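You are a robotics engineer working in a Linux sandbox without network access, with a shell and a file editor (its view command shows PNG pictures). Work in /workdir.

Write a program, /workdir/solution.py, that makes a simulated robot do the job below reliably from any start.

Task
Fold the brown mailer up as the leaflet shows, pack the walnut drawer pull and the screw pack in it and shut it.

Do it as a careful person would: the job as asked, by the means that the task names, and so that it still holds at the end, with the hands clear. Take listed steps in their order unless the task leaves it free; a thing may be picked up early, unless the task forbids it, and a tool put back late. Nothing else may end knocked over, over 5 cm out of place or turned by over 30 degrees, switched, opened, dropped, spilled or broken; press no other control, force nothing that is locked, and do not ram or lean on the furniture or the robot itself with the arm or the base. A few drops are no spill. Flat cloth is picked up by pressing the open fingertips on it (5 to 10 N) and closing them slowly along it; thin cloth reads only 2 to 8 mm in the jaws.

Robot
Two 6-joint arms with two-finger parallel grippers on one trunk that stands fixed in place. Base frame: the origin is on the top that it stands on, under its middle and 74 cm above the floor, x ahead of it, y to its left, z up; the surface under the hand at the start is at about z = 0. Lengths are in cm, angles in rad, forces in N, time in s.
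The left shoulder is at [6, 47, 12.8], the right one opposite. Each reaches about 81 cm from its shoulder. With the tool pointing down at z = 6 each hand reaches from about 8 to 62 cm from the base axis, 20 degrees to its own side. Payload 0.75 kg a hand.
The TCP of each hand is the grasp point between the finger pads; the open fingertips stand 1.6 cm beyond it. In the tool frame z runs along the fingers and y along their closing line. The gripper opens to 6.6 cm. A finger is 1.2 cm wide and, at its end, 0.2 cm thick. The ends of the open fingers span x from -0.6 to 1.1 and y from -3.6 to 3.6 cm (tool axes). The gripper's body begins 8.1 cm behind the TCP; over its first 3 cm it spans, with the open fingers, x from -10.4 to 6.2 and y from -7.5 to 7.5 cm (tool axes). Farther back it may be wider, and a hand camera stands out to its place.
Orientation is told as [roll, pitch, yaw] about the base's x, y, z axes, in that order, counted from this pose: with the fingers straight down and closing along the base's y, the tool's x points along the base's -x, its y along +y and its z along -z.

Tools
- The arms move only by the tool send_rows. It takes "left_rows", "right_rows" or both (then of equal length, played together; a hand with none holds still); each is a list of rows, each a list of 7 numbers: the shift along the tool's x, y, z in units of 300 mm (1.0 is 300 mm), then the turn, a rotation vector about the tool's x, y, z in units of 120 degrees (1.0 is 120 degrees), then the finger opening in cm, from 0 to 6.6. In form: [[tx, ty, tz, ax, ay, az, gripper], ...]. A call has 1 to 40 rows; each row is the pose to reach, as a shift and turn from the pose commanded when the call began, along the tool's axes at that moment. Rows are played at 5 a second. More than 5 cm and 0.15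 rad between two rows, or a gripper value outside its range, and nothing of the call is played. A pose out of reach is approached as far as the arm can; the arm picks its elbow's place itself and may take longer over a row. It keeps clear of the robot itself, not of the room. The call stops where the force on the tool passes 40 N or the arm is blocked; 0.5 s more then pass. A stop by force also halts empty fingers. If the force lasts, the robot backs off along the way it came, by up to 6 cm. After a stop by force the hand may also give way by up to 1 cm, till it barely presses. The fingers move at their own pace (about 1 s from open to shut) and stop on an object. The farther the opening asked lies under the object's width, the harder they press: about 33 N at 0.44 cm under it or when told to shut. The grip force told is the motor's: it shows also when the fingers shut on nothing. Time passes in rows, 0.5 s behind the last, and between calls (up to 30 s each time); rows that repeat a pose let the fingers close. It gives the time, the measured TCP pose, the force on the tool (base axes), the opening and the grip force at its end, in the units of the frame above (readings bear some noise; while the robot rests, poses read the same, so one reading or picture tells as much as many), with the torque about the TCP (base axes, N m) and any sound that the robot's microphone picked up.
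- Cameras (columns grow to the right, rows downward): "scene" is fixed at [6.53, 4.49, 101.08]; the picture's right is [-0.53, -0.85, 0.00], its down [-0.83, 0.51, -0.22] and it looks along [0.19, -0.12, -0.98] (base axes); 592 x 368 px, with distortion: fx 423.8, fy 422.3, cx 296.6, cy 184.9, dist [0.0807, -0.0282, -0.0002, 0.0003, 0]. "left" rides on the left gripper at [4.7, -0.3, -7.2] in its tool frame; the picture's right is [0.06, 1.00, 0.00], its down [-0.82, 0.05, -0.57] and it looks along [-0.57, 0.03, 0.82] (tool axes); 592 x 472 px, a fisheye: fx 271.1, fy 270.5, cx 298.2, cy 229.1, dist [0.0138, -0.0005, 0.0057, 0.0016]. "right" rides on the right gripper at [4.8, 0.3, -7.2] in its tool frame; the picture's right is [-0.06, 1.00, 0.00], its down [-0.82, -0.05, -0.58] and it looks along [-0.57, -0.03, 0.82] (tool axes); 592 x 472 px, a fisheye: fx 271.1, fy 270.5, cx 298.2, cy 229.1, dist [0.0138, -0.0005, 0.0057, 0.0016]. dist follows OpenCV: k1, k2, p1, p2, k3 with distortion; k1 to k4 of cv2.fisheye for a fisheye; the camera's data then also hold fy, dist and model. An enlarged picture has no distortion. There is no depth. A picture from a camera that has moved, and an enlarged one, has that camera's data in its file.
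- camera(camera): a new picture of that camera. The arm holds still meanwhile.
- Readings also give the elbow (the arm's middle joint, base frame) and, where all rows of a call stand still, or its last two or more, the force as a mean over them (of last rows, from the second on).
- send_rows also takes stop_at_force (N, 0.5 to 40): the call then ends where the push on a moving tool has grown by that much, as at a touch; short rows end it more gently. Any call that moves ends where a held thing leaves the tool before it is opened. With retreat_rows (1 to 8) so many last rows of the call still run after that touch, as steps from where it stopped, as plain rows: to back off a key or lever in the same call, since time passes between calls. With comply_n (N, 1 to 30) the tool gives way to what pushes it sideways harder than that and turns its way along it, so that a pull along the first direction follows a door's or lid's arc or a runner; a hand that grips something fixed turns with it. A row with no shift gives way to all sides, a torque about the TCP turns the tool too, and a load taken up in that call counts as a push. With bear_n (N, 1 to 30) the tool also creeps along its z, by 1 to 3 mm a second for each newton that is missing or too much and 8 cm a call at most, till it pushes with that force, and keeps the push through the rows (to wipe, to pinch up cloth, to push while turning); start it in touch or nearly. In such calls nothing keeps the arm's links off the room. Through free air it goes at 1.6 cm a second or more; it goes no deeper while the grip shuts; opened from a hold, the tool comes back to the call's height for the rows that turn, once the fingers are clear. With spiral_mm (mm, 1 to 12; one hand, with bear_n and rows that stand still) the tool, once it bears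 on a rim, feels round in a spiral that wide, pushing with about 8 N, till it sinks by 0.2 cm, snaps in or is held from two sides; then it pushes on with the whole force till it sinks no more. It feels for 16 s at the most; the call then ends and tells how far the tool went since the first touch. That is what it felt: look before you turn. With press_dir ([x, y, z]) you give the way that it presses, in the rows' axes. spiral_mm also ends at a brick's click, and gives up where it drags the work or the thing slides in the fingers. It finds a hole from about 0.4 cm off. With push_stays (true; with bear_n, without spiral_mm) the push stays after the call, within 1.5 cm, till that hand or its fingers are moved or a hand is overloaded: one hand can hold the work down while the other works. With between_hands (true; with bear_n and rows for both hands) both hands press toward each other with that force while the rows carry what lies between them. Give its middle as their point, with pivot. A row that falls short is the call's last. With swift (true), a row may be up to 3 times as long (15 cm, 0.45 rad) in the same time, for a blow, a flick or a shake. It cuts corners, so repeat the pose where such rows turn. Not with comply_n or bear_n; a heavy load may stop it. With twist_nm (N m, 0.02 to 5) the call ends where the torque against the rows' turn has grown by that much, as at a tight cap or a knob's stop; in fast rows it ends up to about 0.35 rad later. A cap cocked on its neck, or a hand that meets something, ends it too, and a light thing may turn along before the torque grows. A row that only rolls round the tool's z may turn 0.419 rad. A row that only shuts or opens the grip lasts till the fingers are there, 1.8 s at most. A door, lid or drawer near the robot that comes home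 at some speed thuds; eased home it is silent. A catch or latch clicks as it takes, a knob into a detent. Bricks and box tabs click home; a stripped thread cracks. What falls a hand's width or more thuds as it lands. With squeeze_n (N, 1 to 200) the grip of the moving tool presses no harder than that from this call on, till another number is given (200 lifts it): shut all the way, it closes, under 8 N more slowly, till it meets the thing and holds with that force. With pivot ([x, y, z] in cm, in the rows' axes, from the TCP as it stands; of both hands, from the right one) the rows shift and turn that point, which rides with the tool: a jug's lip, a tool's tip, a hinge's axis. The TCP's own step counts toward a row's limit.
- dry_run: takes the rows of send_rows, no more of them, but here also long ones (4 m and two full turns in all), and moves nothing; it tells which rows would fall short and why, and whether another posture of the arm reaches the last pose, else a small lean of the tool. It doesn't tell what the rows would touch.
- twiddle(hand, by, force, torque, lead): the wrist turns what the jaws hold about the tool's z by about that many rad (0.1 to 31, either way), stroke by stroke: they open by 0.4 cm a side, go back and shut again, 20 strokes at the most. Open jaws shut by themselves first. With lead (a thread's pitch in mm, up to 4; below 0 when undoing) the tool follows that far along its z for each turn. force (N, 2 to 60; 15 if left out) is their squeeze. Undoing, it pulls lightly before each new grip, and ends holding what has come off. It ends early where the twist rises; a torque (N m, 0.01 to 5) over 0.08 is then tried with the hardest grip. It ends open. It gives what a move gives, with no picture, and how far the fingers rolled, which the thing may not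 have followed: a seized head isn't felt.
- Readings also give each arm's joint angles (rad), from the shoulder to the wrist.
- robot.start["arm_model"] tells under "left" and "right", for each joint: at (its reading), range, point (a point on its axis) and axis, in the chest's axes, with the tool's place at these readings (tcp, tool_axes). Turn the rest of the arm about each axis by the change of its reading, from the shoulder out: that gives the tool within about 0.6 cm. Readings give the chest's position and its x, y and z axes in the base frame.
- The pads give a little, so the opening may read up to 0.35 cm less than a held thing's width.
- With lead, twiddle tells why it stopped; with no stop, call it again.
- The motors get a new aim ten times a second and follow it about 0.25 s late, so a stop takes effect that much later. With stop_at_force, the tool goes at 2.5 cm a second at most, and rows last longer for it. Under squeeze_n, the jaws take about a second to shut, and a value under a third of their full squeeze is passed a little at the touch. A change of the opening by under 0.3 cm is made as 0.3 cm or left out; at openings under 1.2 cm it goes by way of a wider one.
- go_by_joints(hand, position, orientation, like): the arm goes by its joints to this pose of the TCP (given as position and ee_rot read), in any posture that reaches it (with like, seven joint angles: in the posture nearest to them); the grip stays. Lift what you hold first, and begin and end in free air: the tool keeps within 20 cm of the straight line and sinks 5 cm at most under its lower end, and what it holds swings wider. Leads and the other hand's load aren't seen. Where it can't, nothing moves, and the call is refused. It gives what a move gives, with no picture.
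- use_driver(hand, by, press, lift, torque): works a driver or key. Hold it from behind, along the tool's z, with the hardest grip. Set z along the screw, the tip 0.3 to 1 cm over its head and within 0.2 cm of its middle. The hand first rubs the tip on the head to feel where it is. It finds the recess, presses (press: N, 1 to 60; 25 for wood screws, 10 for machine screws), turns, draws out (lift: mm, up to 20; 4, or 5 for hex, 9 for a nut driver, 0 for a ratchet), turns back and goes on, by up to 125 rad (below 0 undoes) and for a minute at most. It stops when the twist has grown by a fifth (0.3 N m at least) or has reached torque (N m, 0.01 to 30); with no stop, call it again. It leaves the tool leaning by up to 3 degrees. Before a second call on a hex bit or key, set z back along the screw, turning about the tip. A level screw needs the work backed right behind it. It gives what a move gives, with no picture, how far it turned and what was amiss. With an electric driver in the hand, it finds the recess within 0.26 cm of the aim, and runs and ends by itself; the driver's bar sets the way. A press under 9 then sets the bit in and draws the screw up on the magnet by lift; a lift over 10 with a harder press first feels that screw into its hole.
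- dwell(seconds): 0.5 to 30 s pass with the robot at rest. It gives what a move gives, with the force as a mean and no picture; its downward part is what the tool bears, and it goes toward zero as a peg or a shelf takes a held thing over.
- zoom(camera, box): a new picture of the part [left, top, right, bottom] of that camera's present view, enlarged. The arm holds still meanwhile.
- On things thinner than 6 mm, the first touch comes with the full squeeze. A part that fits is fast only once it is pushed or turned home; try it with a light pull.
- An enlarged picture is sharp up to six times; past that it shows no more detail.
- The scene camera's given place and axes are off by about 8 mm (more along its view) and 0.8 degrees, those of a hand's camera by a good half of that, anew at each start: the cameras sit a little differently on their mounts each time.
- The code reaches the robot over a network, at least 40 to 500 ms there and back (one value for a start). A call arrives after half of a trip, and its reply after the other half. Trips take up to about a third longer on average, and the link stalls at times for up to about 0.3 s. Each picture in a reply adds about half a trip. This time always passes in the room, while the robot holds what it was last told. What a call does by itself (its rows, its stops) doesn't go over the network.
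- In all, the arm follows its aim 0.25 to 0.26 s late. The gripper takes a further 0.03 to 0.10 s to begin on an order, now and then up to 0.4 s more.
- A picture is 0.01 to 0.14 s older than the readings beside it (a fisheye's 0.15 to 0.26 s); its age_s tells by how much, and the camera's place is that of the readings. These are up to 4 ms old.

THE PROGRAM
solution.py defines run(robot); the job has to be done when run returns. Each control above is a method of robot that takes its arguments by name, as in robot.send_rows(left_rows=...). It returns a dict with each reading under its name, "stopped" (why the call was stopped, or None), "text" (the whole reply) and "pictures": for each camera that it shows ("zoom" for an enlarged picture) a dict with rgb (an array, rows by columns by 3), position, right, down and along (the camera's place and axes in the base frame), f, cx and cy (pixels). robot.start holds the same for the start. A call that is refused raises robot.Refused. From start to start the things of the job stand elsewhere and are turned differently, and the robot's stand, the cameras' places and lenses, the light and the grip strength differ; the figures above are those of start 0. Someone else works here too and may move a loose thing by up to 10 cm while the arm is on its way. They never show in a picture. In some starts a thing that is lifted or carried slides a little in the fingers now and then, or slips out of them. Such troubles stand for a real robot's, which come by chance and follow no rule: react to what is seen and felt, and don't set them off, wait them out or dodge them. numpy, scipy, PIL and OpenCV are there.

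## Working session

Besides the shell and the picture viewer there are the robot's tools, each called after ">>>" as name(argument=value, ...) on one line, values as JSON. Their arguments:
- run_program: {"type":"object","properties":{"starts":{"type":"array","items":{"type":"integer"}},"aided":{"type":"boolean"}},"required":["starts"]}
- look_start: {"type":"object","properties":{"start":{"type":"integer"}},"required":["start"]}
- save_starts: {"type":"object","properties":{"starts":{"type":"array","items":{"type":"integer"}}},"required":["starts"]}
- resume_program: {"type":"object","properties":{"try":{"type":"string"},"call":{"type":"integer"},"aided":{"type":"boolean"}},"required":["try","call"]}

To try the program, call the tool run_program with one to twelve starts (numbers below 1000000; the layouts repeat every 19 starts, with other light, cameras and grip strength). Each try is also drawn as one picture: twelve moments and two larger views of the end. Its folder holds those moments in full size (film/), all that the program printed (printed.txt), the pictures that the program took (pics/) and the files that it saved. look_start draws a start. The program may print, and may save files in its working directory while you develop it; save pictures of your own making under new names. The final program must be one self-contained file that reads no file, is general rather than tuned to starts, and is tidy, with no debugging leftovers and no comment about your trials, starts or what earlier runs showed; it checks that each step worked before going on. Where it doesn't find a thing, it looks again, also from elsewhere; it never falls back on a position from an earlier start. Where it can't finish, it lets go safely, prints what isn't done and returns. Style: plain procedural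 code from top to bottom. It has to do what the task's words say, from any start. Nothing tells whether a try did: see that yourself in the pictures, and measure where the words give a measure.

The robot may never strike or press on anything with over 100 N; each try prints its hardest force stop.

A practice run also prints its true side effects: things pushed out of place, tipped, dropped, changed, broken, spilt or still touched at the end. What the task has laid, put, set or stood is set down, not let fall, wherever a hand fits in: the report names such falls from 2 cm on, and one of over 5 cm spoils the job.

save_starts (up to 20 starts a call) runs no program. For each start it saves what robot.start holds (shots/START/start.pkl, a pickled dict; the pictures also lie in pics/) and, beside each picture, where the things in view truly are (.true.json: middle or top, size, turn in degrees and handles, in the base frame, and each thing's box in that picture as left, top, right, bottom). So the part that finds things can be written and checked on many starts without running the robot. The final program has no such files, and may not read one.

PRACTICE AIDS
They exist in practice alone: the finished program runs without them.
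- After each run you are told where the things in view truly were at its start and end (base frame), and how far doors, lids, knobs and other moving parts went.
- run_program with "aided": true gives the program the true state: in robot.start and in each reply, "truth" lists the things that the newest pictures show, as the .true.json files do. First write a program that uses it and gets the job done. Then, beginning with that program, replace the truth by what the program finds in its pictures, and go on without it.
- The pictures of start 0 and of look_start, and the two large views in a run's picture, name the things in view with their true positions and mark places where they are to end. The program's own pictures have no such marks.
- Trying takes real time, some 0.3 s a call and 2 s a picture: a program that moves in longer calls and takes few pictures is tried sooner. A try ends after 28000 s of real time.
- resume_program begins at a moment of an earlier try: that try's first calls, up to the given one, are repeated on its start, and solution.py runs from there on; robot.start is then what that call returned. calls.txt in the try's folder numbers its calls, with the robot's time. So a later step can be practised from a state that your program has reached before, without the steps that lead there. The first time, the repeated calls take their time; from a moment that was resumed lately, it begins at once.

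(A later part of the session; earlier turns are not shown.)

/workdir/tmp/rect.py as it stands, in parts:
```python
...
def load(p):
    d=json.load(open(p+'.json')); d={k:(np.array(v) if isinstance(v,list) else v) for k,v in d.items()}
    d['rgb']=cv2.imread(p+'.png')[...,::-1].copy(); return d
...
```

```bash
cd /workdir; cat dev/harness.py dev/mock.py dev/opt.py; cat mk see; cat dev/e.py; cat tmp/m.py tmp/o.py
```

```text
# ---------------- development harness
import pickle, json, time, sys, os, copy, traceback
np.set_printoptions(precision=2,suppress=True,linewidth=200)
class Spy:
    def __init__(s,robot,n=0): s.robot=robot; s.start=robot.start; s.Refused=robot.Refused; s.n=n; s.log=[]; s.truth=robot.start.get('truth',[]); s.tag=''
    def __getattr__(s,name):
        def f(**kw):
            r=getattr(s.robot,name)(**kw); s.n+=1
            if r.get('truth'): s.truth=r['truth']
            ex=[l for l in r['text'].split('\n') if not l.startswith(('left_','right_','chest','clock','left joints','right joints','taken','stops so far')) and 'of its own' not in l]
            if ex: say('  !',s.n,' / '.join(ex))
            e=dict(n=s.n,name=name,kw={k:v for k,v in kw.items() if 'rows' not in k},r={k:v for k,v in r.items() if k not in('pictures','text')},ARM=copy.deepcopy(ARM),BOX=copy.deepcopy(BOX),JOB={k:copy.deepcopy(v) for k,v in JOB.items() if k not in('robot','scene','first_views','reading')},reading={k:v for k,v in JOB['reading'].items() if k not in('pictures','text','truth','arm_model')},tag=s.tag)
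            for k,p in (r.get('pictures') or {}).items():
                os.makedirs('p',exist_ok=True); fn=f"p/{s.n:03d}_{kw['camera']}_{s.tag}.png"; cv2.imwrite(fn,p['rgb'][...,::-1]); e['pic']=dict({a:b for a,b in p.items() if a!='rgb'},file=fn)
            s.log.append(e); return r
        return f
def say(*a):
    with open('notes.txt','a') as f: print(*a,file=f)
def truth(): return {t['name'].replace('brown mailer','').strip():t for t in JOB['robot'].truth}
def ang(n): return truth()[n]['now']
def local(p): return box_axes().T@(p-at(0,0,0))
def status(tag=''):
    T=truth(); m=T.get('')
    s=' '.join(f"{''.join(w[0] for w in n.split())}={t['now']:.{0 if abs(t['now'])>9.9 else 1}f}" for n,t in sorted(T.items()) if 'now' in t and abs(t['now'])>0.25)
    say(f"[{JOB['robot'].n} {JOB['reading']['clock']:.0f}s] {tag}:",s,(f"| box {m['centre']} {m['yaw']} t{m['tilt']}" if m else ''),'|',*[f"{h[0]} {np.round(local(where(h)[0]),2)} e{np.round(10*box_axes().T@(where(h)[0]-tip_pose(h,ARM[h]['q'])[0])).astype(int)} g{opening(h):.2f}" for h in HANDS])
def mark(tag):
    n=JOB['robot'].n; status('MARK '+tag)
    pickle.dump((n,ARM,BOX,{k:v for k,v in JOB.items() if k!='robot'}),open(f'state_{n}.pkl','wb'))
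def snap(tag,*cams):
    JOB['robot'].tag=tag
    for c in cams or ('scene',):
        if c=='scene': look_closely(np.array([at(u,v,w) for u in(-18,18) for v in(-10,14) for w in(0,10)]))
        else: look(c)
    JOB['robot'].tag=''
def start_dev(robot,body,resume=None):
    spy=Spy(robot)
    try:
        if resume:
            n,a,b,j=pickle.load(open(resume,'rb')); spy.n=n; ARM.update(a); BOX.update(b); JOB.update(j); JOB['robot']=spy
        body(spy)
    except Exception:
        say(traceback.format_exc())
    finally:
        pickle.dump(spy.log,open('log.pkl','wb'))
def true_box(T=None):
    T=T or truth(); st={n:T[n]['now'] if n in T else BOX.get(n,0) for n in PANELS if n!='floor'}
    m=T.get('')
    if m:
        yaw=np.radians(m['yaw']); st.update(x=m['centre'][0],y=m['centre'][1],yaw=yaw)
    return st
def sync(tag='sync'):
    BOX.update(true_box()); BOX['x']+=JOB.get('dx',0); BOX['y']+=JOB.get('dy',0); status(tag)
def linger(s): take_reading(JOB['robot'].dwell(seconds=s))
# kinematic stand-in for the robot: joint margins, clearances, drawings
exec(open('/workdir/dev/off.py').read())
from scipy.spatial import ConvexHull, cKDTree
def _box(x0,x1,y0,y1,z0,z1): return np.array([[x,y,z] for x in(x0,x1) for y in(y0,y1) for z in(z0,z1)],float)
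def hand_parts(g):
    P=[]
    for f in(-1,1):
        P.append(np.array([[x,f*(g/2+y),z] for z,xs,ys in((1.6,(-.25,.75),(0,.22)),(-3,(-2.1,2.0),(.55,2.2)),(-5,(-3,2.5),(.8,2.5)),(-7.2,(-2,1.7),(.8,2.5))) for x in xs for y in ys]))
    return P+[_box(-2,1.7,-7.5,7.5,-10,-7.2),_box(1.7,6.2,-1.3,1.3,-9.5,-6.8),_box(-11,-3,-2.4,2.4,-14,-9.5),_box(-2.7,2.7,-3,3,-23,-10)]
def arm_parts(h,q,g):
    tcp,R,pts,ax=links(h,q); out=[p@R.T+tcp for p in hand_parts(g)]
    for a,b,y in((pts[2],pts[3],ax[4]),(pts[1],pts[2],ax[1])):
        x=unit(b-a); out.append(_box(-2,np.linalg.norm(b-a)+2,-3,3,-2.5,2.5)@np.array([x,y,np.cross(x,y)])+a)
    return out
def dense(p,step=0.8):
    H=ConvexHull(p); E={tuple(sorted((t[i],t[(i+1)%3]))) for t in H.simplices for i in range(3)}
    return np.concatenate([np.linspace(p[a],p[b],int(np.linalg.norm(p[a]-p[b])/step)+2) for a,b in E])
def panel_poly(n,st):
    R,t=panel_frame(n,st); return np.c_[np.array(PANELS[n][3],float),np.zeros(len(PANELS[n][3]))]@R.T+t
_pp={}
def panel_pts(n,st):
    if n not in _pp:
        o=np.array(PANELS[n][3],np.float32); g=np.array([(u,v) for u in np.arange(o[:,0].min(),o[:,0].max(),.4) for v in np.arange(o[:,1].min(),o[:,1].max(),.4) if cv2.pointPolygonTest(o,(float(u),float(v)),False)>=0]+[p for a,b in zip(o,np.roll(o,1,0)) for p in np.linspace(a,b,int(np.linalg.norm(a-b)/.3)+2)])
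        _pp[n]=np.c_[g,np.zeros(len(g))]
    R,t=panel_frame(n,st); return _pp[n]@R.T+t
PARTN=['fin-','fin+','rail','eye','d405','wrist','fore','upper']
def card_hits(h,q,g,st,margin=0.0):
    out=[]; P={n:panel_pts(n,st) for n in PANELS}
    for pn,p in zip(PARTN,arm_parts(h,q,g)):
        E=ConvexHull(p).equations
        for n in PANELS:
            d=(P[n]@E[:,:3].T+E[:,3]).max(1).min()-0.15
            if d<margin: out.append(f"{h[0]}.{pn}/{''.join(w[0] for w in n.split())}{d:.1f}")
    return out
def clear(st):
    o={}; D={}
    for h in HANDS:
        q,g=st[h]; P=arm_parts(h,q,g); D[h]=np.concatenate([dense(p,1.2) for p in P[:7]])
        o[h[0]+'q5']=abs(q[4]); o[h[0]+'lim']=min((q-JOINT_LOW).min(),(JOINT_HIGH-q).min())
        o[h[0]+'tab']=min(p[:,2].min() for p in P[2:]); o[h[0]+'pole']=np.hypot(D[h][:,0],D[h][:,1]).min()-2.2
        o[h[0]+'leaf']=(44+0.6*np.minimum(D[h][:,2],26)-D[h][:,0]+np.maximum(D[h][:,2]-27,0)*3).min()
    o['hands']=cKDTree(D['left']).query(D['right'])[0].min(); return o
def draw(st,eye,size=(400,300),f=2600,mid=None):
    mid=at(0,0,6) if mid is None else mid; z=-unit(way(*eye)); x=unit(np.cross(z,UP+1e-3*way(0,1,0)))
    cam=dict(position=mid-300*z,axes=np.array([x,np.cross(z,x),z]),f=f,cx=size[0]/2,cy=size[1]/2)
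    im=np.full((size[1],size[0],3),235,np.uint8); zb=np.full(im.shape[:2],1e9); X,Y=np.meshgrid(np.arange(size[0]),np.arange(size[1])); ray=rays(cam,np.stack([X,Y],-1))
    def face(p,n,col,edge=False):
        m=np.zeros(zb.shape,np.uint8); px=np.round(project(cam,p)*8).astype(np.int32); cv2.fillPoly(m,[px],1,shift=3)
        if edge: cv2.polylines(m,[px],True,2,shift=3)
        i=np.nonzero(m); dd=np.linalg.norm(p-cam['position'],axis=1); d=np.clip(((p[0]-cam['position'])@n)/(ray[i]@n+1e-9),dd.min()-.5,dd.max()); k=d<zb[i]; i=(i[0][k],i[1][k])
        zb[i]=d[k]; im[i]=np.array(col)*(0.55+0.45*abs(n@unit([.3,.5,.8])))*np.where(m[i]==2,.4,1)[:,None]
    for n in PANELS: face(panel_poly(n,st['box']),panel_frame(n,st['box'])[0][:,2],(110,170,220),True)
    parts=[(p,(200,120,90) if h=='left' else (110,160,110)) for h in HANDS for p in arm_parts(h,*st[h])]+[(_box(-2,2,-2,2,0,12),(90,90,90))]
    for p,c in parts:
        H=ConvexHull(p)
        for t,e in zip(H.simplices,H.equations):
            if e[:3]@z<0.05: face(p[t],e[:3],c)
    return im
TR=[]; SHOTS=[]
def _state(): return dict({h:(ARM[h]['q'].copy(),ARM[h]['grip']) for h in HANDS},box=dict(BOX))
def _play(tracks):
    for k in range(len(next(iter(tracks.values())))):
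        for h,t in tracks.items(): ARM[h].update(q=t[k][0],grip=t[k][1],push=t[k][2])
        TR.append(_state())
    return True
def _status(tag=''):
    C=[clear(s) for s in TR[::2]+[_state()]]; m={k:min(c[k] for c in C) for k in C[0]}
    lim=dict(q5=.35,lim=.15,tab=1,pole=5,leaf=3,ands=4)
    print(f"{tag}: {len(TR)/5:.1f}s",*[np.round(ARM[h]['q'][3:],1) for h in HANDS],' '.join(f'{k}={v:.2f}' for k,v in m.items() if v<lim[k[1:]]),'|',*[x for h in HANDS for x in card_hits(h,*_state()[h],BOX,0.3) if not('fin' in x and '-' not in x[-4:])]); TR.clear()
def mock(x,y,yaw,**angles):
    G=globals(); G.update(play=_play,status=_status,mark=_status,say=print,where=lambda h:tip_pose(h,ARM[h]['q']),opening=lambda h:ARM[h]['grip'],snap=lambda tag,*c:SHOTS.append((tag,_state())),sync=lambda *a,**k:None,jump=lambda h,q:ARM[h].update(q=q),linger=lambda s:None)
    for h in HANDS: ARM[h]=dict(offset=np.zeros(6),way=np.zeros(6),grip=6.6,push=np.zeros(3),q=joints_for(h,*rest_pose(h)),sure=True)
    BOX.clear(); BOX.update(x=x,y=y,yaw=np.radians(yaw),**{n:0 for n in PANELS}); BOX.update({k.replace('_',' '):v for k,v in angles.items()}); TR.clear(); SHOTS.clear(); JOB['heard']=0
def sheet(eyes=((0.3,-1,0.7),),cols=4,pick=None,**k):
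    ims=[]
    for tag,st in SHOTS if pick is None else [SHOTS[i] for i in pick]:
        for e in eyes: ims.append(cv2.putText(draw(st,e,**k),tag,(3,14),0,.5,(0,0,200)))
    while len(ims)%cols: ims.append(ims[0]*0)
    cv2.imwrite('/workdir/tmp/a.png',np.vstack([np.hstack(ims[i:i+cols]) for i in range(0,len(ims),cols)]))
# offline search for hand orientations with good margins
exec(open('/workdir/dev/mock.py').read())
from functools import lru_cache
def _planes(p):
    E=ConvexHull(p).equations; return np.unique(np.round(E,4),axis=0)
_F=_planes(hand_parts(0)[1]); _B=[_planes(p) for p in hand_parts(0)[2:]]
_BV=np.concatenate(hand_parts(0)[2:]); _BD=np.concatenate([dense(p,2.5) for p in hand_parts(0)[2:]]); _BD=np.unique(np.round(_BD,2),axis=0)
_FV=hand_parts(0)[1]
@lru_cache(2000)
def _cloud(key):
    st=dict(key); P=[panel_pts(n,st)[::2] for n in PANELS]
    return np.concatenate(P).astype(np.float32),np.concatenate([[i]*len(p) for i,p in enumerate(P)])
PN=[''.join(w[0] for w in n.split()) for n in PANELS]
def body_dist(P): return np.min([(P@E[:,:3].T+E[:,3]).max(1) for E in _B],0)
def finger_dist(P,g):
    Q=P.copy(); Q[:,1]=np.abs(Q[:,1])-g/2; return (Q@_F[:,:3].T+_F[:,3]).max(1),np.linalg.norm(Q-TIP,axis=1)
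def margins(h,q,g,st,other=None,soft=(),floor=1.2):
    tcp,R,pts,ax=links(h,q); m={}
    m['q5']=(abs(q[4])-0.3)/0.1; m['lim']=min((q-JOINT_LOW).min(),(JOINT_HIGH-q).min())/0.1
    D=_BD@R.T+tcp; F=np.concatenate([(_FV+[0,g/2,0])*[1,s,1] for s in(1,-1)]); FW=F@R.T+tcp
    m['tab']=D[:,2].min()-floor; m['ftab']=(FW[F[:,2]<1,2].min()-0.3)/0.3
    A=np.concatenate([D,FW]); fore=np.linspace(pts[2],pts[3],8)
    m['pole']=min(np.hypot(A[:,0],A[:,1]).min()-2.2,np.hypot(fore[:,0],fore[:,1]).min()-6)/2-2
    m['leaf']=(44+0.6*np.minimum(A[:,2],26)-A[:,0]+np.maximum(A[:,2]-27,0)*3).min()-2
    C,lab=_cloud(tuple(st.items())); P=((C-tcp)@R).astype(np.float32); k=(P[:,2]<2.5)&(np.abs(P[:,0]+2)<12)&(np.abs(P[:,1])<11); P=P[k]; lab=lab[k]
    if len(P):
        k=P[:,2]<-4
        if k.any(): d=body_dist(P[k]); m['body/'+PN[lab[k][d.argmin()]]]=(d.min()-0.9)/0.7
        d,r=finger_dist(P,g); s=(d-0.15+0.25)/np.maximum(r,1)/0.1
        s=np.where(r<1.2,9,s)
        for n,b in dict(soft).items(): s[lab==list(PANELS).index(n)]+=b
        m['fin/'+PN[lab[s.argmin()]]]=s.min()
    if other is not None:
        t2,R2=links(OTHER[h],other[0])[:2]; P=(A-t2)@R2; P2=(_BD@R2.T+t2-tcp)@R
        m['hands']=(min(body_dist(P).min(),body_dist(P2).min(),finger_dist(P,other[1])[0].min()+1)-3)/1.5
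    return m
def judge(h,poses,other=None,show=False,**kw):
    best=None
    tips=[p-f*g/2*R[:,1] for p,R,g,f,_ in poses]
    q=joints_for(h,tips[0],poses[0][1]); opts=[]
    for q0 in(q,np.r_[q[:3],wrap(q[3]+np.pi),-q[4],wrap(q[5]+np.pi)]):
        qs=[q0]
        for t,p in zip(tips[1:],poses[1:]):
            n=joints_for(h,t,p[1]); n=n if n[4]*q0[4]>0 else np.r_[n[:3],n[3]+np.pi,-n[4],n[5]+np.pi]
            qs.append(qs[-1]+wrap(n-qs[-1]))
        qs=np.array(qs); opts.append((min((qs-JOINT_LOW).min(),(JOINT_HIGH-qs).min(),0.4)+0.01*np.sign(q0[4]),qs))
    qs=max(opts,key=lambda o:o[0])[1]; V=[]
    for k,(q,p) in enumerate(zip(qs,poses)):
        m=margins(h,q,p[2],BOX|p[4],other[k] if isinstance(other,list) else other,**kw)
        if k: m['step']=(0.9-np.abs(q-qs[k-1]).max())/0.15
        V+=list(m.values())
        if show: print('  ',np.round(q[3:],2),' '.join(f'{a}={b:.1f}' for a,b in m.items() if b<2))
    V=np.array(V); return V.min()-np.log(np.exp(-2*(V-V.min())).sum())/2
def search(h,make,low,high,n=25,pop=40,seed=0,x0=None,**kw):
    rng=np.random.default_rng(seed); low,high=np.array(low,float),np.array(high,float)
    X=rng.uniform(low,high,(pop*4,len(low)))
    if x0 is not None: X[0]=x0
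    S=np.array([judge(h,make(*x),**kw) for x in X]); k=np.argsort(-S)[:pop]; X,S=X[k],S[k]
    for it in range(n):
        for i in range(pop):
            a,b=rng.choice(pop,2,False); e=np.argsort(-S)[rng.integers(5)]
            y=np.clip(X[i]+0.7*(X[e]-X[i])+0.6*(X[a]-X[b]),low,high); s=judge(h,make(*y),**kw)
            if s>S[i]: X[i],S[i]=y,s
    x=np.round(X[S.argmax()],1); print('best',x,round(S.max(),2)); judge(h,make(*x),show=True,**kw); return x
def show_poses(h,poses,other=None,tag=''):
    for p,R,g,f,a in poses:
        SHOTS.append((tag,{h:(joints_for(h,p-f*g/2*R[:,1],R),g),OTHER[h]:other or (ARM[OTHER[h]]['q'],6.6),'box':BOX|a}))
#!/bin/bash
# mk experiment.py : build solution.py from the sources, the harness and an experiment
cd /workdir; cat src/*.py dev/harness.py "$@" > solution.py; python3 -m py_compile solution.py
#!/bin/bash
# see [cols [width]] : notes of the newest run, and a montage of its pictures
cd /workdir; d=$(ls -d runs/* | tail -1); echo $d; cat $d/notes.txt; ls $d/p/*.png >/dev/null 2>&1 && python3 tmp/mont.py tmp/a.png ${1:-4} ${2:-400} $(ls $d/p/*.png | tail -${3:-12})
def raise_wall(wall,sg,keys,rehold=None):
    L,Rr='left','right'
    W=wall+' wall'; E=f'right {wall} ear'; K=np.array(keys,float)
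    R0=reaching(Rr,*K[0]); f=finger_toward(R0,-UP)
    pry(Rr,E,sg*7.6,4.66,R0,45); sync('rest')
    move(to(Rr,at(14.6,sg*7.6,0.12),finger=f,speed=5),to(Rr,at(13.1,sg*7.6,0.12),finger=f,speed=3)); status('under')
    for u,v,w in((12,7.9,0.9),(10.5,8.5,1.7),(9,9,1.9),(7.8,9.2,1.7)):
        move(to(Rr,at(u,sg*v,w),finger=f,speed=3)); status('plough')
    def B(a,**k): BOX[W]=a; return to(Rr,on(W,7.6,4.4,-0.2-0.5*np.sin(np.radians(a)),a),reaching(Rr,*[np.interp(a,(22,90,155),k) for k in K.T]),finger=f,speed=4)
    for a in(35,50,70,90,112,135,153):
        move(B(a)); status(f'{a}')
        if a==70 and rehold: move(B(50),B(30)); rehold(); move(B(50),B(70)); status('again')
        if a in(50,112,153): snap(f'{wall}{a}',L)
    linger(12); status('held')
    move(*[B(a) for a in(135,112,90,70)]); BOX[W]=90; sync('let go')
    move(to(Rr,tip_pose(Rr,ARM[Rr]['q'])[0]+way(10,0,3))); sync('away'); snap('end',L,'scene'); mark(wall)
def body(robot):
    L,Rr='left','right'
    move(to(Rr,at(20,-5,10),speed=15))
    move(*hold(L,-7,3.5,70,-20)); sync()
    raise_wall('front',-1,((35,20,0),(30,25,0),(35,30,-30)))
    move(*lift_off(L,6),*hold(L,-5.5,-0.5,76,-90,5)); sync()
    move(to(Rr,at(20,-5,16),speed=15),to(Rr,at(20,5,16),reaching(Rr,35,-10,180),speed=15,wrist=-1))
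    raise_wall('back',1,((35,-10,180),(22,-15,175),(32,-10,170)),lambda:move(*lift_off(L,7),*hold(L,-16,0,65,-25)))
def run(robot): start_dev(robot,body,'/workdir/runs/016_start7/state_40.pkl')
exec(open('/workdir/dev/mock.py').read()); exec(open('/workdir/dev/e.py').read())
mock(18,0,-90); body(None); sheet()
exec(open('/workdir/dev/opt.py').read())
mock(18,0,-90)
L,Rr=HANDS
W='front wall'
other=(joints_for(L,at(-6.5,2.5,.5),reaching(L,65,-20,90)),4)
for roll in(0,180):
    def mk(u,e0,s0,e2,s2,r2):
        R0=reaching(Rr,e0,s0,roll); f=finger_toward(R0,-UP); K=np.array([[e0,s0,roll],[e2,s2,roll+r2]])
        P=[(at(u,-11.4,.15),R0,3,f,{}),(on(W,u,5.6,0,40),R0,3,f,{W:40})]
        return P+[(on(W,u,4.6,-0.2-0.4*np.sin(np.radians(a)),a),reaching(Rr,*[np.interp(a,(60,155),k) for k in K.T]),3,f,{W:a}) for a in(60,90,112,135,155)]
    print(roll); search(Rr,mk,(4,45,30,30,-20,-60),(7.5,75,90,85,90,60),n=15,other=other)
W='back wall'; BOX['front wall']=92
def mk(e0,s0,e1,s1,r1,e2,s2,r2,e3,s3,r3):
    R0=reaching(Rr,e0,s0,180); f=finger_toward(R0,-UP); K=np.array([[e0-6,s0,180],[e1,s1,r1],[e2,s2,r2],[e3,s3,r3]])
    P=[(at(13.5,16.3,.15),R0,6.6,f,{})]
    return P+[(on(W,7.3,r,-0.2-0.5*np.sin(np.radians(a)),a),reaching(Rr,*[np.interp(a,(12,50,95,155),k) for k in K.T]),6.6,f,{W:a,'right lid wing':np.interp(a,(12,60),(28,12))}) for a,r in((12,11),(30,9),(50,6),(70,4.6),(90,4.6),(112,4.6),(135,4.6),(155,4.6))]
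search(Rr,mk,(32,-20,10,-40,100,10,-40,80,20,-40,80),(36,20,35,10,200,40,10,200,60,10,200),n=30)
```

View /workdir/start0/pics/000_scene.png

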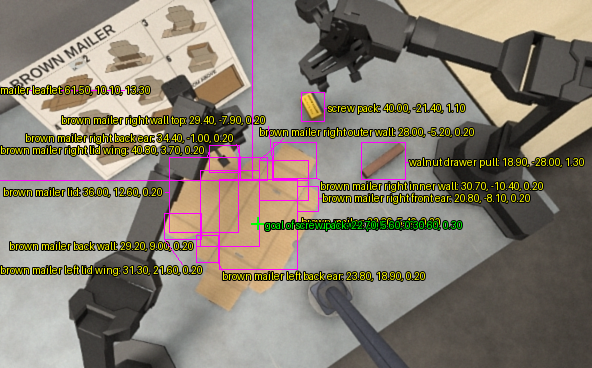

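```bash
cd /workdir; ls tmp pics | head -80; ls runs; cat runs/017*/notes.txt | cut -c1-220; python3 -c "
import json
t=json.load(open([f for f in __import__('glob').glob('shots/7/pics/*scene*.true.json')][0]))
for x in (t if isinstance(t,list) else t.get('things',t)): print(json.dumps(x)[:420])
"
```

```text
pics:

tmp:
a.png
an1.py
an2.py
an3.py
an4.py
an5.py
an6.py
an7.py
b.png
c.png
m.py
mont.py
o.py
rect.py
002_start9
003_start4
004_start7
005_start7
005_start8
005_start9
006_start6
006_start7
007_start7
008_start7
009_start7
010_start7
011_start7
012_start7
013_start7
014_start7
015_start7
016_start7
017_start7
[42 50s] sync:  | box [17.6, 0.0, 0.2] -90.0 t0 | l [-7.07  3.52  0.42] e[-1  0 -1] g6.05 r [20.03 -5.09  9.85] e[ 0 -1 -2] g0.00
[43 55s] in:  | box [17.6, 0.1, 0.2] -91.0 t0 | l [-7.13  3.56  0.39] e[-1  1 -1] g6.03 r [11.69 -7.18  2.89] e[ 1 -2  0] g6.51
[44 57s] up: rfe=31 | box [17.6, 0.2, 0.2] -91.0 t0 | l [-7.21  3.56  0.38] e[-2  1 -1] g6.03 r [10.72 -7.38  5.39] e[ 5 -4 -5] g6.60
[46 58s] rest: rfe=9.9 | box [17.6, 0.3, 0.2] -91.0 t0 | l [-6.97  3.44  0.39] e[-2  1 -1] g6.05 r [12.68 -6.84  6.37] e[ 0 -1  0] g6.56
[47 60s] under: rfe=9.9 | box [17.6, 0.3, 0.2] -91.0 t0 | l [-6.98  3.44  0.39] e[-2  1 -1] g6.05 r [11.73 -7.02  2.89] e[4 0 1] g6.49
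[48 62s] plough: rfe=20 | box [17.6, 0.3, 0.2] -91.0 t0 | l [-6.98  3.44  0.39] e[-2  1 -1] g6.05 r [10.37 -7.26  3.54] e[ 2  0 -1] g6.58
[49 63s] plough: bw=0.7 rfe=38 | box [17.5, 0.3, 0.2] -92.0 t1 | l [-6.97  3.43  0.39] e[-2  0 -1] g6.05 r [ 8.94 -7.71  4.31] e[ 2  2 -1] g6.60
[50 64s] plough: fw=0.4 rfe=70 | box [17.4, 0.4, 0.2] -93.0 t0 | l [-6.99  3.41  0.38] e[-2  0 -1] g6.05 r [ 7.55 -8.17  4.39] e[ 3  2 -2] g6.58
[51 65s] plough: rfe=117 | box [17.3, 0.4, 0.2] -93.0 t0 | l [-6.99  3.4   0.38] e[-2  0 -1] g6.05 r [ 6.25 -8.41  4.21] e[ 2  2 -2] g6.58
[52 66s] 35: fw=0.4 rfe=116 | box [17.3, 0.4, 0.2] -93.0 t0 | l [-7.    3.39  0.38] e[-2  0 -1] g6.05 r [ 6.11 -8.37  4.79] e[ 2  0 -2] g6.58
[53 67s] 50: fw=1.2 rfe=113 | box [17.3, 0.4, 0.2] -93.0 t0 | l [-7.    3.39  0.38] e[-2  0 -1] g6.05 r [ 5.9  -7.86  5.93] e[ 0 -1  0] g6.58
[55 68s] 70: fw=1.4 rfe=108 | box [17.3, 0.4, 0.2] -93.0 t0 | l [-7.    3.39  0.38] e[-2  0 -1] g6.05 r [ 6.03 -6.69  6.76] e[ 0 -1 -1] g6.56
[56 69s] 90: fw=1.5 rfe=107 | box [17.3, 0.4, 0.2] -93.0 t0 | l [-7.    3.39  0.38] e[-2  0 -1] g6.05 r [ 6.08 -5.18  7.42] e[0 0 0] g6.58
[57 71s] 112: fw=0.7 rfe=74 | box [17.3, 0.4, 0.2] -93.0 t0 | l [-7.    3.39  0.38] e[-2  0 -1] g6.05 r [ 5.83 -3.79  7.19] e[ 0  1 -1] g6.56
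[59 72s] 135: fw=0.7 rfe=62 | box [17.3, 0.4, 0.2] -93.0 t0 | l [-7.    3.39  0.38] e[-2  0 -1] g6.05 r [ 5.6  -2.63  6.17] e[ 1  0 -1] g6.56
[60 73s] 153: fw=0.7 rfe=62 | box [17.3, 0.4, 0.2] -93.0 t0 | l [-7.    3.39  0.38] e[-2  0 -1] g6.05 r [ 5.45 -2.08  4.73] e[ 1 -1 -2] g6.56
[62 86s] held: fw=0.7 rfe=62 | box [17.3, 0.4, 0.2] -93.0 t0 | l [-7.    3.39  0.38] e[-2  0 -1] g6.05 r [ 5.27 -2.02  4.84] e[-1  0 -1] g6.56
[63 88s] let go: rfe=58 | box [17.3, 0.4, 0.2] -93.0 t0 | l [-7.03  3.45  0.38] e[-2  0 -1] g6.05 r [ 6.38 -6.08  6.84] e[1 0 0] g6.56
[64 90s] away: rfe=57 | box [17.3, 0.4, 0.2] -93.0 t0 | l [-7.03  3.45  0.38] e[-2  0 -1] g6.05 r [16.25 -6.14  9.79] e[-1 -1 -1] g6.56
[66 90s] MARK front: rfe=57 | box [17.3, 0.4, 0.2] -93.0 t0 | l [-7.03  3.45  0.38] e[-2  0 -1] g6.05 r [16.25 -6.14  9.79] e[-1 -1 -1] g6.56
[67 96s] sync: rfe=57 | box [17.3, 0.4, 0.2] -93.0 t0 | l [-5.54 -0.63  0.36] e[ 0 -1 -1] g5.15 r [16.39 -6.06  9.74] e[ 1  0 -1] g6.56
[79 187s] in:  | box [17.4, 0.5, 0.2] -93.0 t0 | l [-5.63 -0.64  0.33] e[-1 -1 -1] g5.15 r [11.65  7.1   2.88] e[ 2 -2  0] g6.56
[80 189s] up: rbe=37 | box [17.5, 0.6, 0.2] -92.0 t0 | l [-5.69 -0.6   0.33] e[-2 -1 -1] g5.13 r [10.52  7.33  5.76] e[ 4  1 -1] g6.58
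[82 191s] rest: rbe=13 | box [17.5, 0.6, 0.2] -92.0 t0 | l [-5.48 -0.7   0.35] e[-2 -1 -1] g5.13 r [12.45  6.87  6.39] e[-1  0  0] g6.56
[83 193s] under: rbe=13 | box [17.5, 0.6, 0.2] -92.0 t0 | l [-5.48 -0.71  0.35] e[-2 -1 -1] g5.13 r [11.55  7.66  2.87] e[3 4 0] g6.56
[84 194s] plough: rbe=20 | box [17.5, 0.6, 0.2] -92.0 t0 | l [-5.48 -0.71  0.35] e[-2 -1 -1] g5.13 r [10.25  7.56  3.51] e[ 1  0 -1] g6.58
[85 195s] plough: rbe=40 | box [17.5, 0.6, 0.2] -92.0 t0 | l [-5.48 -0.71  0.35] e[-2 -1 -1] g5.13 r [8.86 8.13 4.12] e[ 2 -1 -3] g6.60
[86 196s] plough: rbe=87 | box [17.5, 0.6, 0.2] -92.0 t0 | l [-5.48 -0.71  0.35] e[-2 -1 -1] g5.13 r [7.33 8.63 4.42] e[ 2 -1 -2] g6.58
[87 198s] plough: rbe=132 | box [17.5, 0.6, 0.2] -92.0 t0 | l [-5.48 -0.71  0.35] e[-2 -1 -1] g5.13 r [6.1  8.82 4.25] e[ 2 -1 -2] g6.58
[88 198s] 35: rbe=127 | box [17.5, 0.6, 0.2] -92.0 t0 | l [-5.48 -0.71  0.35] e[-2 -1 -1] g5.13 r [5.94 8.74 4.98] e[ 1  1 -1] g6.58
[89 199s] 50: rbe=116 | box [17.5, 0.6, 0.2] -92.0 t0 | l [-5.48 -0.71  0.35] e[-2 -1 -1] g5.13 r [6.07 8.13 6.13] e[0 2 1] g6.58
[91 201s] 70: rbe=112 | box [17.5, 0.6, 0.2] -92.0 t0 | l [-5.48 -0.71  0.35] e[-2 -1 -1] g5.13 r [6.26 6.98 7.07] e[0 2 1] g6.58
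[94 209s] again: liw=0.5 lwt=-0.5 rbe=111 | box [17.5, 0.6, 0.2] -92.0 t0 | l [-16.12  -0.08   0.54] e[-1 -1  0] g6.05 r [6.26 6.96 7.05] e[0 2 0] g6.56
[95 210s] 90: liw=0.6 lwt=-0.5 rbe=110 | box [17.5, 0.6, 0.2] -92.0 t0 | l [-16.12  -0.08   0.54] e[-1 -1  0] g6.05 r [6.38 5.37 7.68] e[-1  1  1] g6.56
[96 212s] 112: liw=0.6 lwt=-0.5 rbe=90 rfe=57 | box [17.5, 0.6, 0.2] -92.0 t0 | l [-16.12  -0.09   0.55] e[-1 -1  0] g6.05 r [6.3  3.47 7.49] e[0 1 0] g6.56
[98 213s] 135: liw=0.6 lwt=-0.5 rbe=77 rfe=57 | box [17.5, 0.6, 0.2] -92.0 t0 | l [-16.12  -0.09   0.55] e[-1 -1  0] g6.05 r [6.13 1.57 6.56] e[ 0 -1  0] g6.56
[99 214s] 153: liw=0.6 lwt=-0.5 rbe=77 rfe=57 | box [17.5, 0.6, 0.2] -92.0 t0 | l [-16.12  -0.09   0.55] e[-1 -1  0] g6.05 r [5.96 0.52 5.5 ] e[-1  0  2] g6.56
[101 227s] held: liw=0.6 lwt=-0.5 rbe=77 rfe=57 | box [17.5, 0.7, 0.2] -92.0 t0 | l [-16.12  -0.08   0.55] e[-1 -1  0] g6.05 r [6.09 0.46 5.39] e[ 1 -1  1] g6.56
[102 230s] let go: liw=0.9 low=-0.5 lwt=-0.4 rbe=79 rfe=57 | box [19.0, 0.6, 0.2] -87.0 t0 | l [-16.24   0.03   0.52] e[-2  1  0] g6.05 r [6.18 3.46 7.45] e[ -6 -12   4] g6.47
[103 232s] away: liw=1.0 low=-0.6 lwt=-0.3 rbe=68 rfe=57 | box [19.1, 0.6, 0.2] -87.0 t0 | l [-16.25  -0.05   0.51] e[-2  2  0] g6.05 r [16.69  4.66 10.07] e[0 1 0] g6.56
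[105 232s] MARK back: liw=1.0 low=-0.6 lwt=-0.3 rbe=68 rfe=57 | box [19.1, 0.6, 0.2] -87.0 t0 | l [-16.25  -0.05   0.51] e[-2  2  0] g6.05 r [16.69  4.66 10.07] e[0 1 0] g6.56
{"name": "brown mailer", "centre": [22.4, 2.1, 0.2], "size": [18.6, 10.3, 0.3], "yaw": -79.0, "tilt": 0, "foot_top_z": [0.0, 0.3], "box": [217, 178, 287, 219]}
{"name": "walnut drawer pull", "centre": [21.8, -26.9, 1.3], "size": [11.6, 2.2, 2.6], "yaw": -45.0, "tilt": 0, "foot_top_z": [0.0, 2.6], "box": [332, 212, 373, 240]}
{"name": "brown mailer inside", "top": [22.8, 2.2, 0.3], "size": [14.2, 7.6], "yaw": -79.0}
{"name": "screw pack", "centre": [35.0, -23.5, 1.1], "size": [6.2, 3.6, 2.2], "yaw": -108.0, "tilt": 0, "foot_top_z": [0.0, 2.2], "box": [339, 168, 364, 190]}
{"name": "brown mailer lid", "centre": [37.6, 4.9, 0.2], "moves": "turns", "axis": [0.18, -0.98, 0.0], "pivot": [32.7, 4.0, 0.2], "now": -0.0, "shut_open": [90.0, 0.0], "box": [228, 129, 288, 165]}
{"name": "brown mailer back wall", "centre": [30.1, 3.5, 0.2], "moves": "turns", "axis": [0.18, -0.98, 0.0], "pivot": [27.5, 3.0, 0.2], "now": -0.0, "shut_open": [90.0, 0.0], "box": [223, 160, 288, 183]}
{"name": "brown mailer right lid wing", "centre": [39.5, -5.0, 0.2], "handles": [[40.9, -6.5, 0.2]], "moves": "turns", "axis": [-0.98, -0.18, 0.0], "pivot": [38.9, -3.2, 0.2], "now": 0.0, "shut_open": [90.0, 0.0], "box": [285, 135, 302, 164]}
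{"name": "brown mailer right back ear", "centre": [32.0, -7.5, 0.2], "handles": [[31.9, -9.3, 0.2]], "moves": "turns", "axis": [-0.98, -0.18, 0.0], "pivot": [31.8, -5.3, 0.2], "now": 0.0, "shut_open": [90.0, 0.0], "box": [286, 166, 303, 183]}
{"name": "brown mailer tuck flap", "centre": [44.7, 6.3, 0.2], "handles": [[46.2, 6.6, 0.2]], "moves": "turns", "axis": [0.18, -0.98, 0.0], "pivot": [42.5, 5.8, 0.2], "now": -0.0, "shut_open": [90.0, 0.0], "box": [235, 119, 286, 133]}
{"name": "brown mailer left lid wing", "centre": [35.8, 14.9, 0.2], "handles": [[36.5, 16.7, 0.2]], "moves": "turns", "axis": [0.98, 0.18, 0.0], "pivot": [35.9, 13.0, 0.2], "now": 0.0, "shut_open": [90.0, 0.0], "box": [216, 131, 232, 160]}
{"name": "brown mailer left back ear", "centre": [27.9, 14.5, 0.2], "handles": [[27.2, 16.1, 0.2]], "moves": "turns", "axis": [0.98, 0.18, 0.0], "pivot": [28.5, 12.4, 0.2], "now": 0.0, "shut_open": [90.0, 0.0], "box": [207, 161, 225, 177]}
{"name": "brown mailer right outer wall", "centre": [24.6, -9.7, 0.2], "moves": "turns", "axis": [-0.98, -0.18, 0.0], "pivot": [24.1, -7.1, 0.2], "now": -0.0, "shut_open": [90.0, 0.0], "box": [284, 183, 306, 220]}
{"name": "brown mailer right wall top", "centre": [25.2, -12.7, 0.2], "moves": "turns", "axis": [-0.98, -0.18, 0.0], "pivot": [25.1, -12.3, 0.2], "now": -0.0, "shut_open": [90.0, 0.0], "box": [303, 186, 308, 220]}
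{"name": "brown mailer left outer wall", "centre": [20.2, 13.9, 0.2], "moves": "turns", "axis": [0.98, 0.18, 0.0], "pivot": [20.7, 11.2, 0.2], "now": -0.0, "shut_open": [90.0, 0.0], "box": [198, 175, 222, 213]}
{"name": "brown mailer right inner wall", "centre": [25.7, -15.5, 0.2], "handles": [[26.0, -17.3, 0.2]], "moves": "turns", "axis": [-0.98, -0.18, 0.0], "pivot": [25.2, -13.0, 0.2], "now": 0.0, "shut_open": [90.0, 0.0], "box": [305, 186, 326, 220]}
{"name": "mailer leaflet", "centre": [61.2, 6.6, 13.3], "size": [42.0, 19.3, 26.5], "yaw": -93.0, "tilt": 0, "foot_top_z": [0.0, 26.5], "box": [196, -2, 361, 123]}
```

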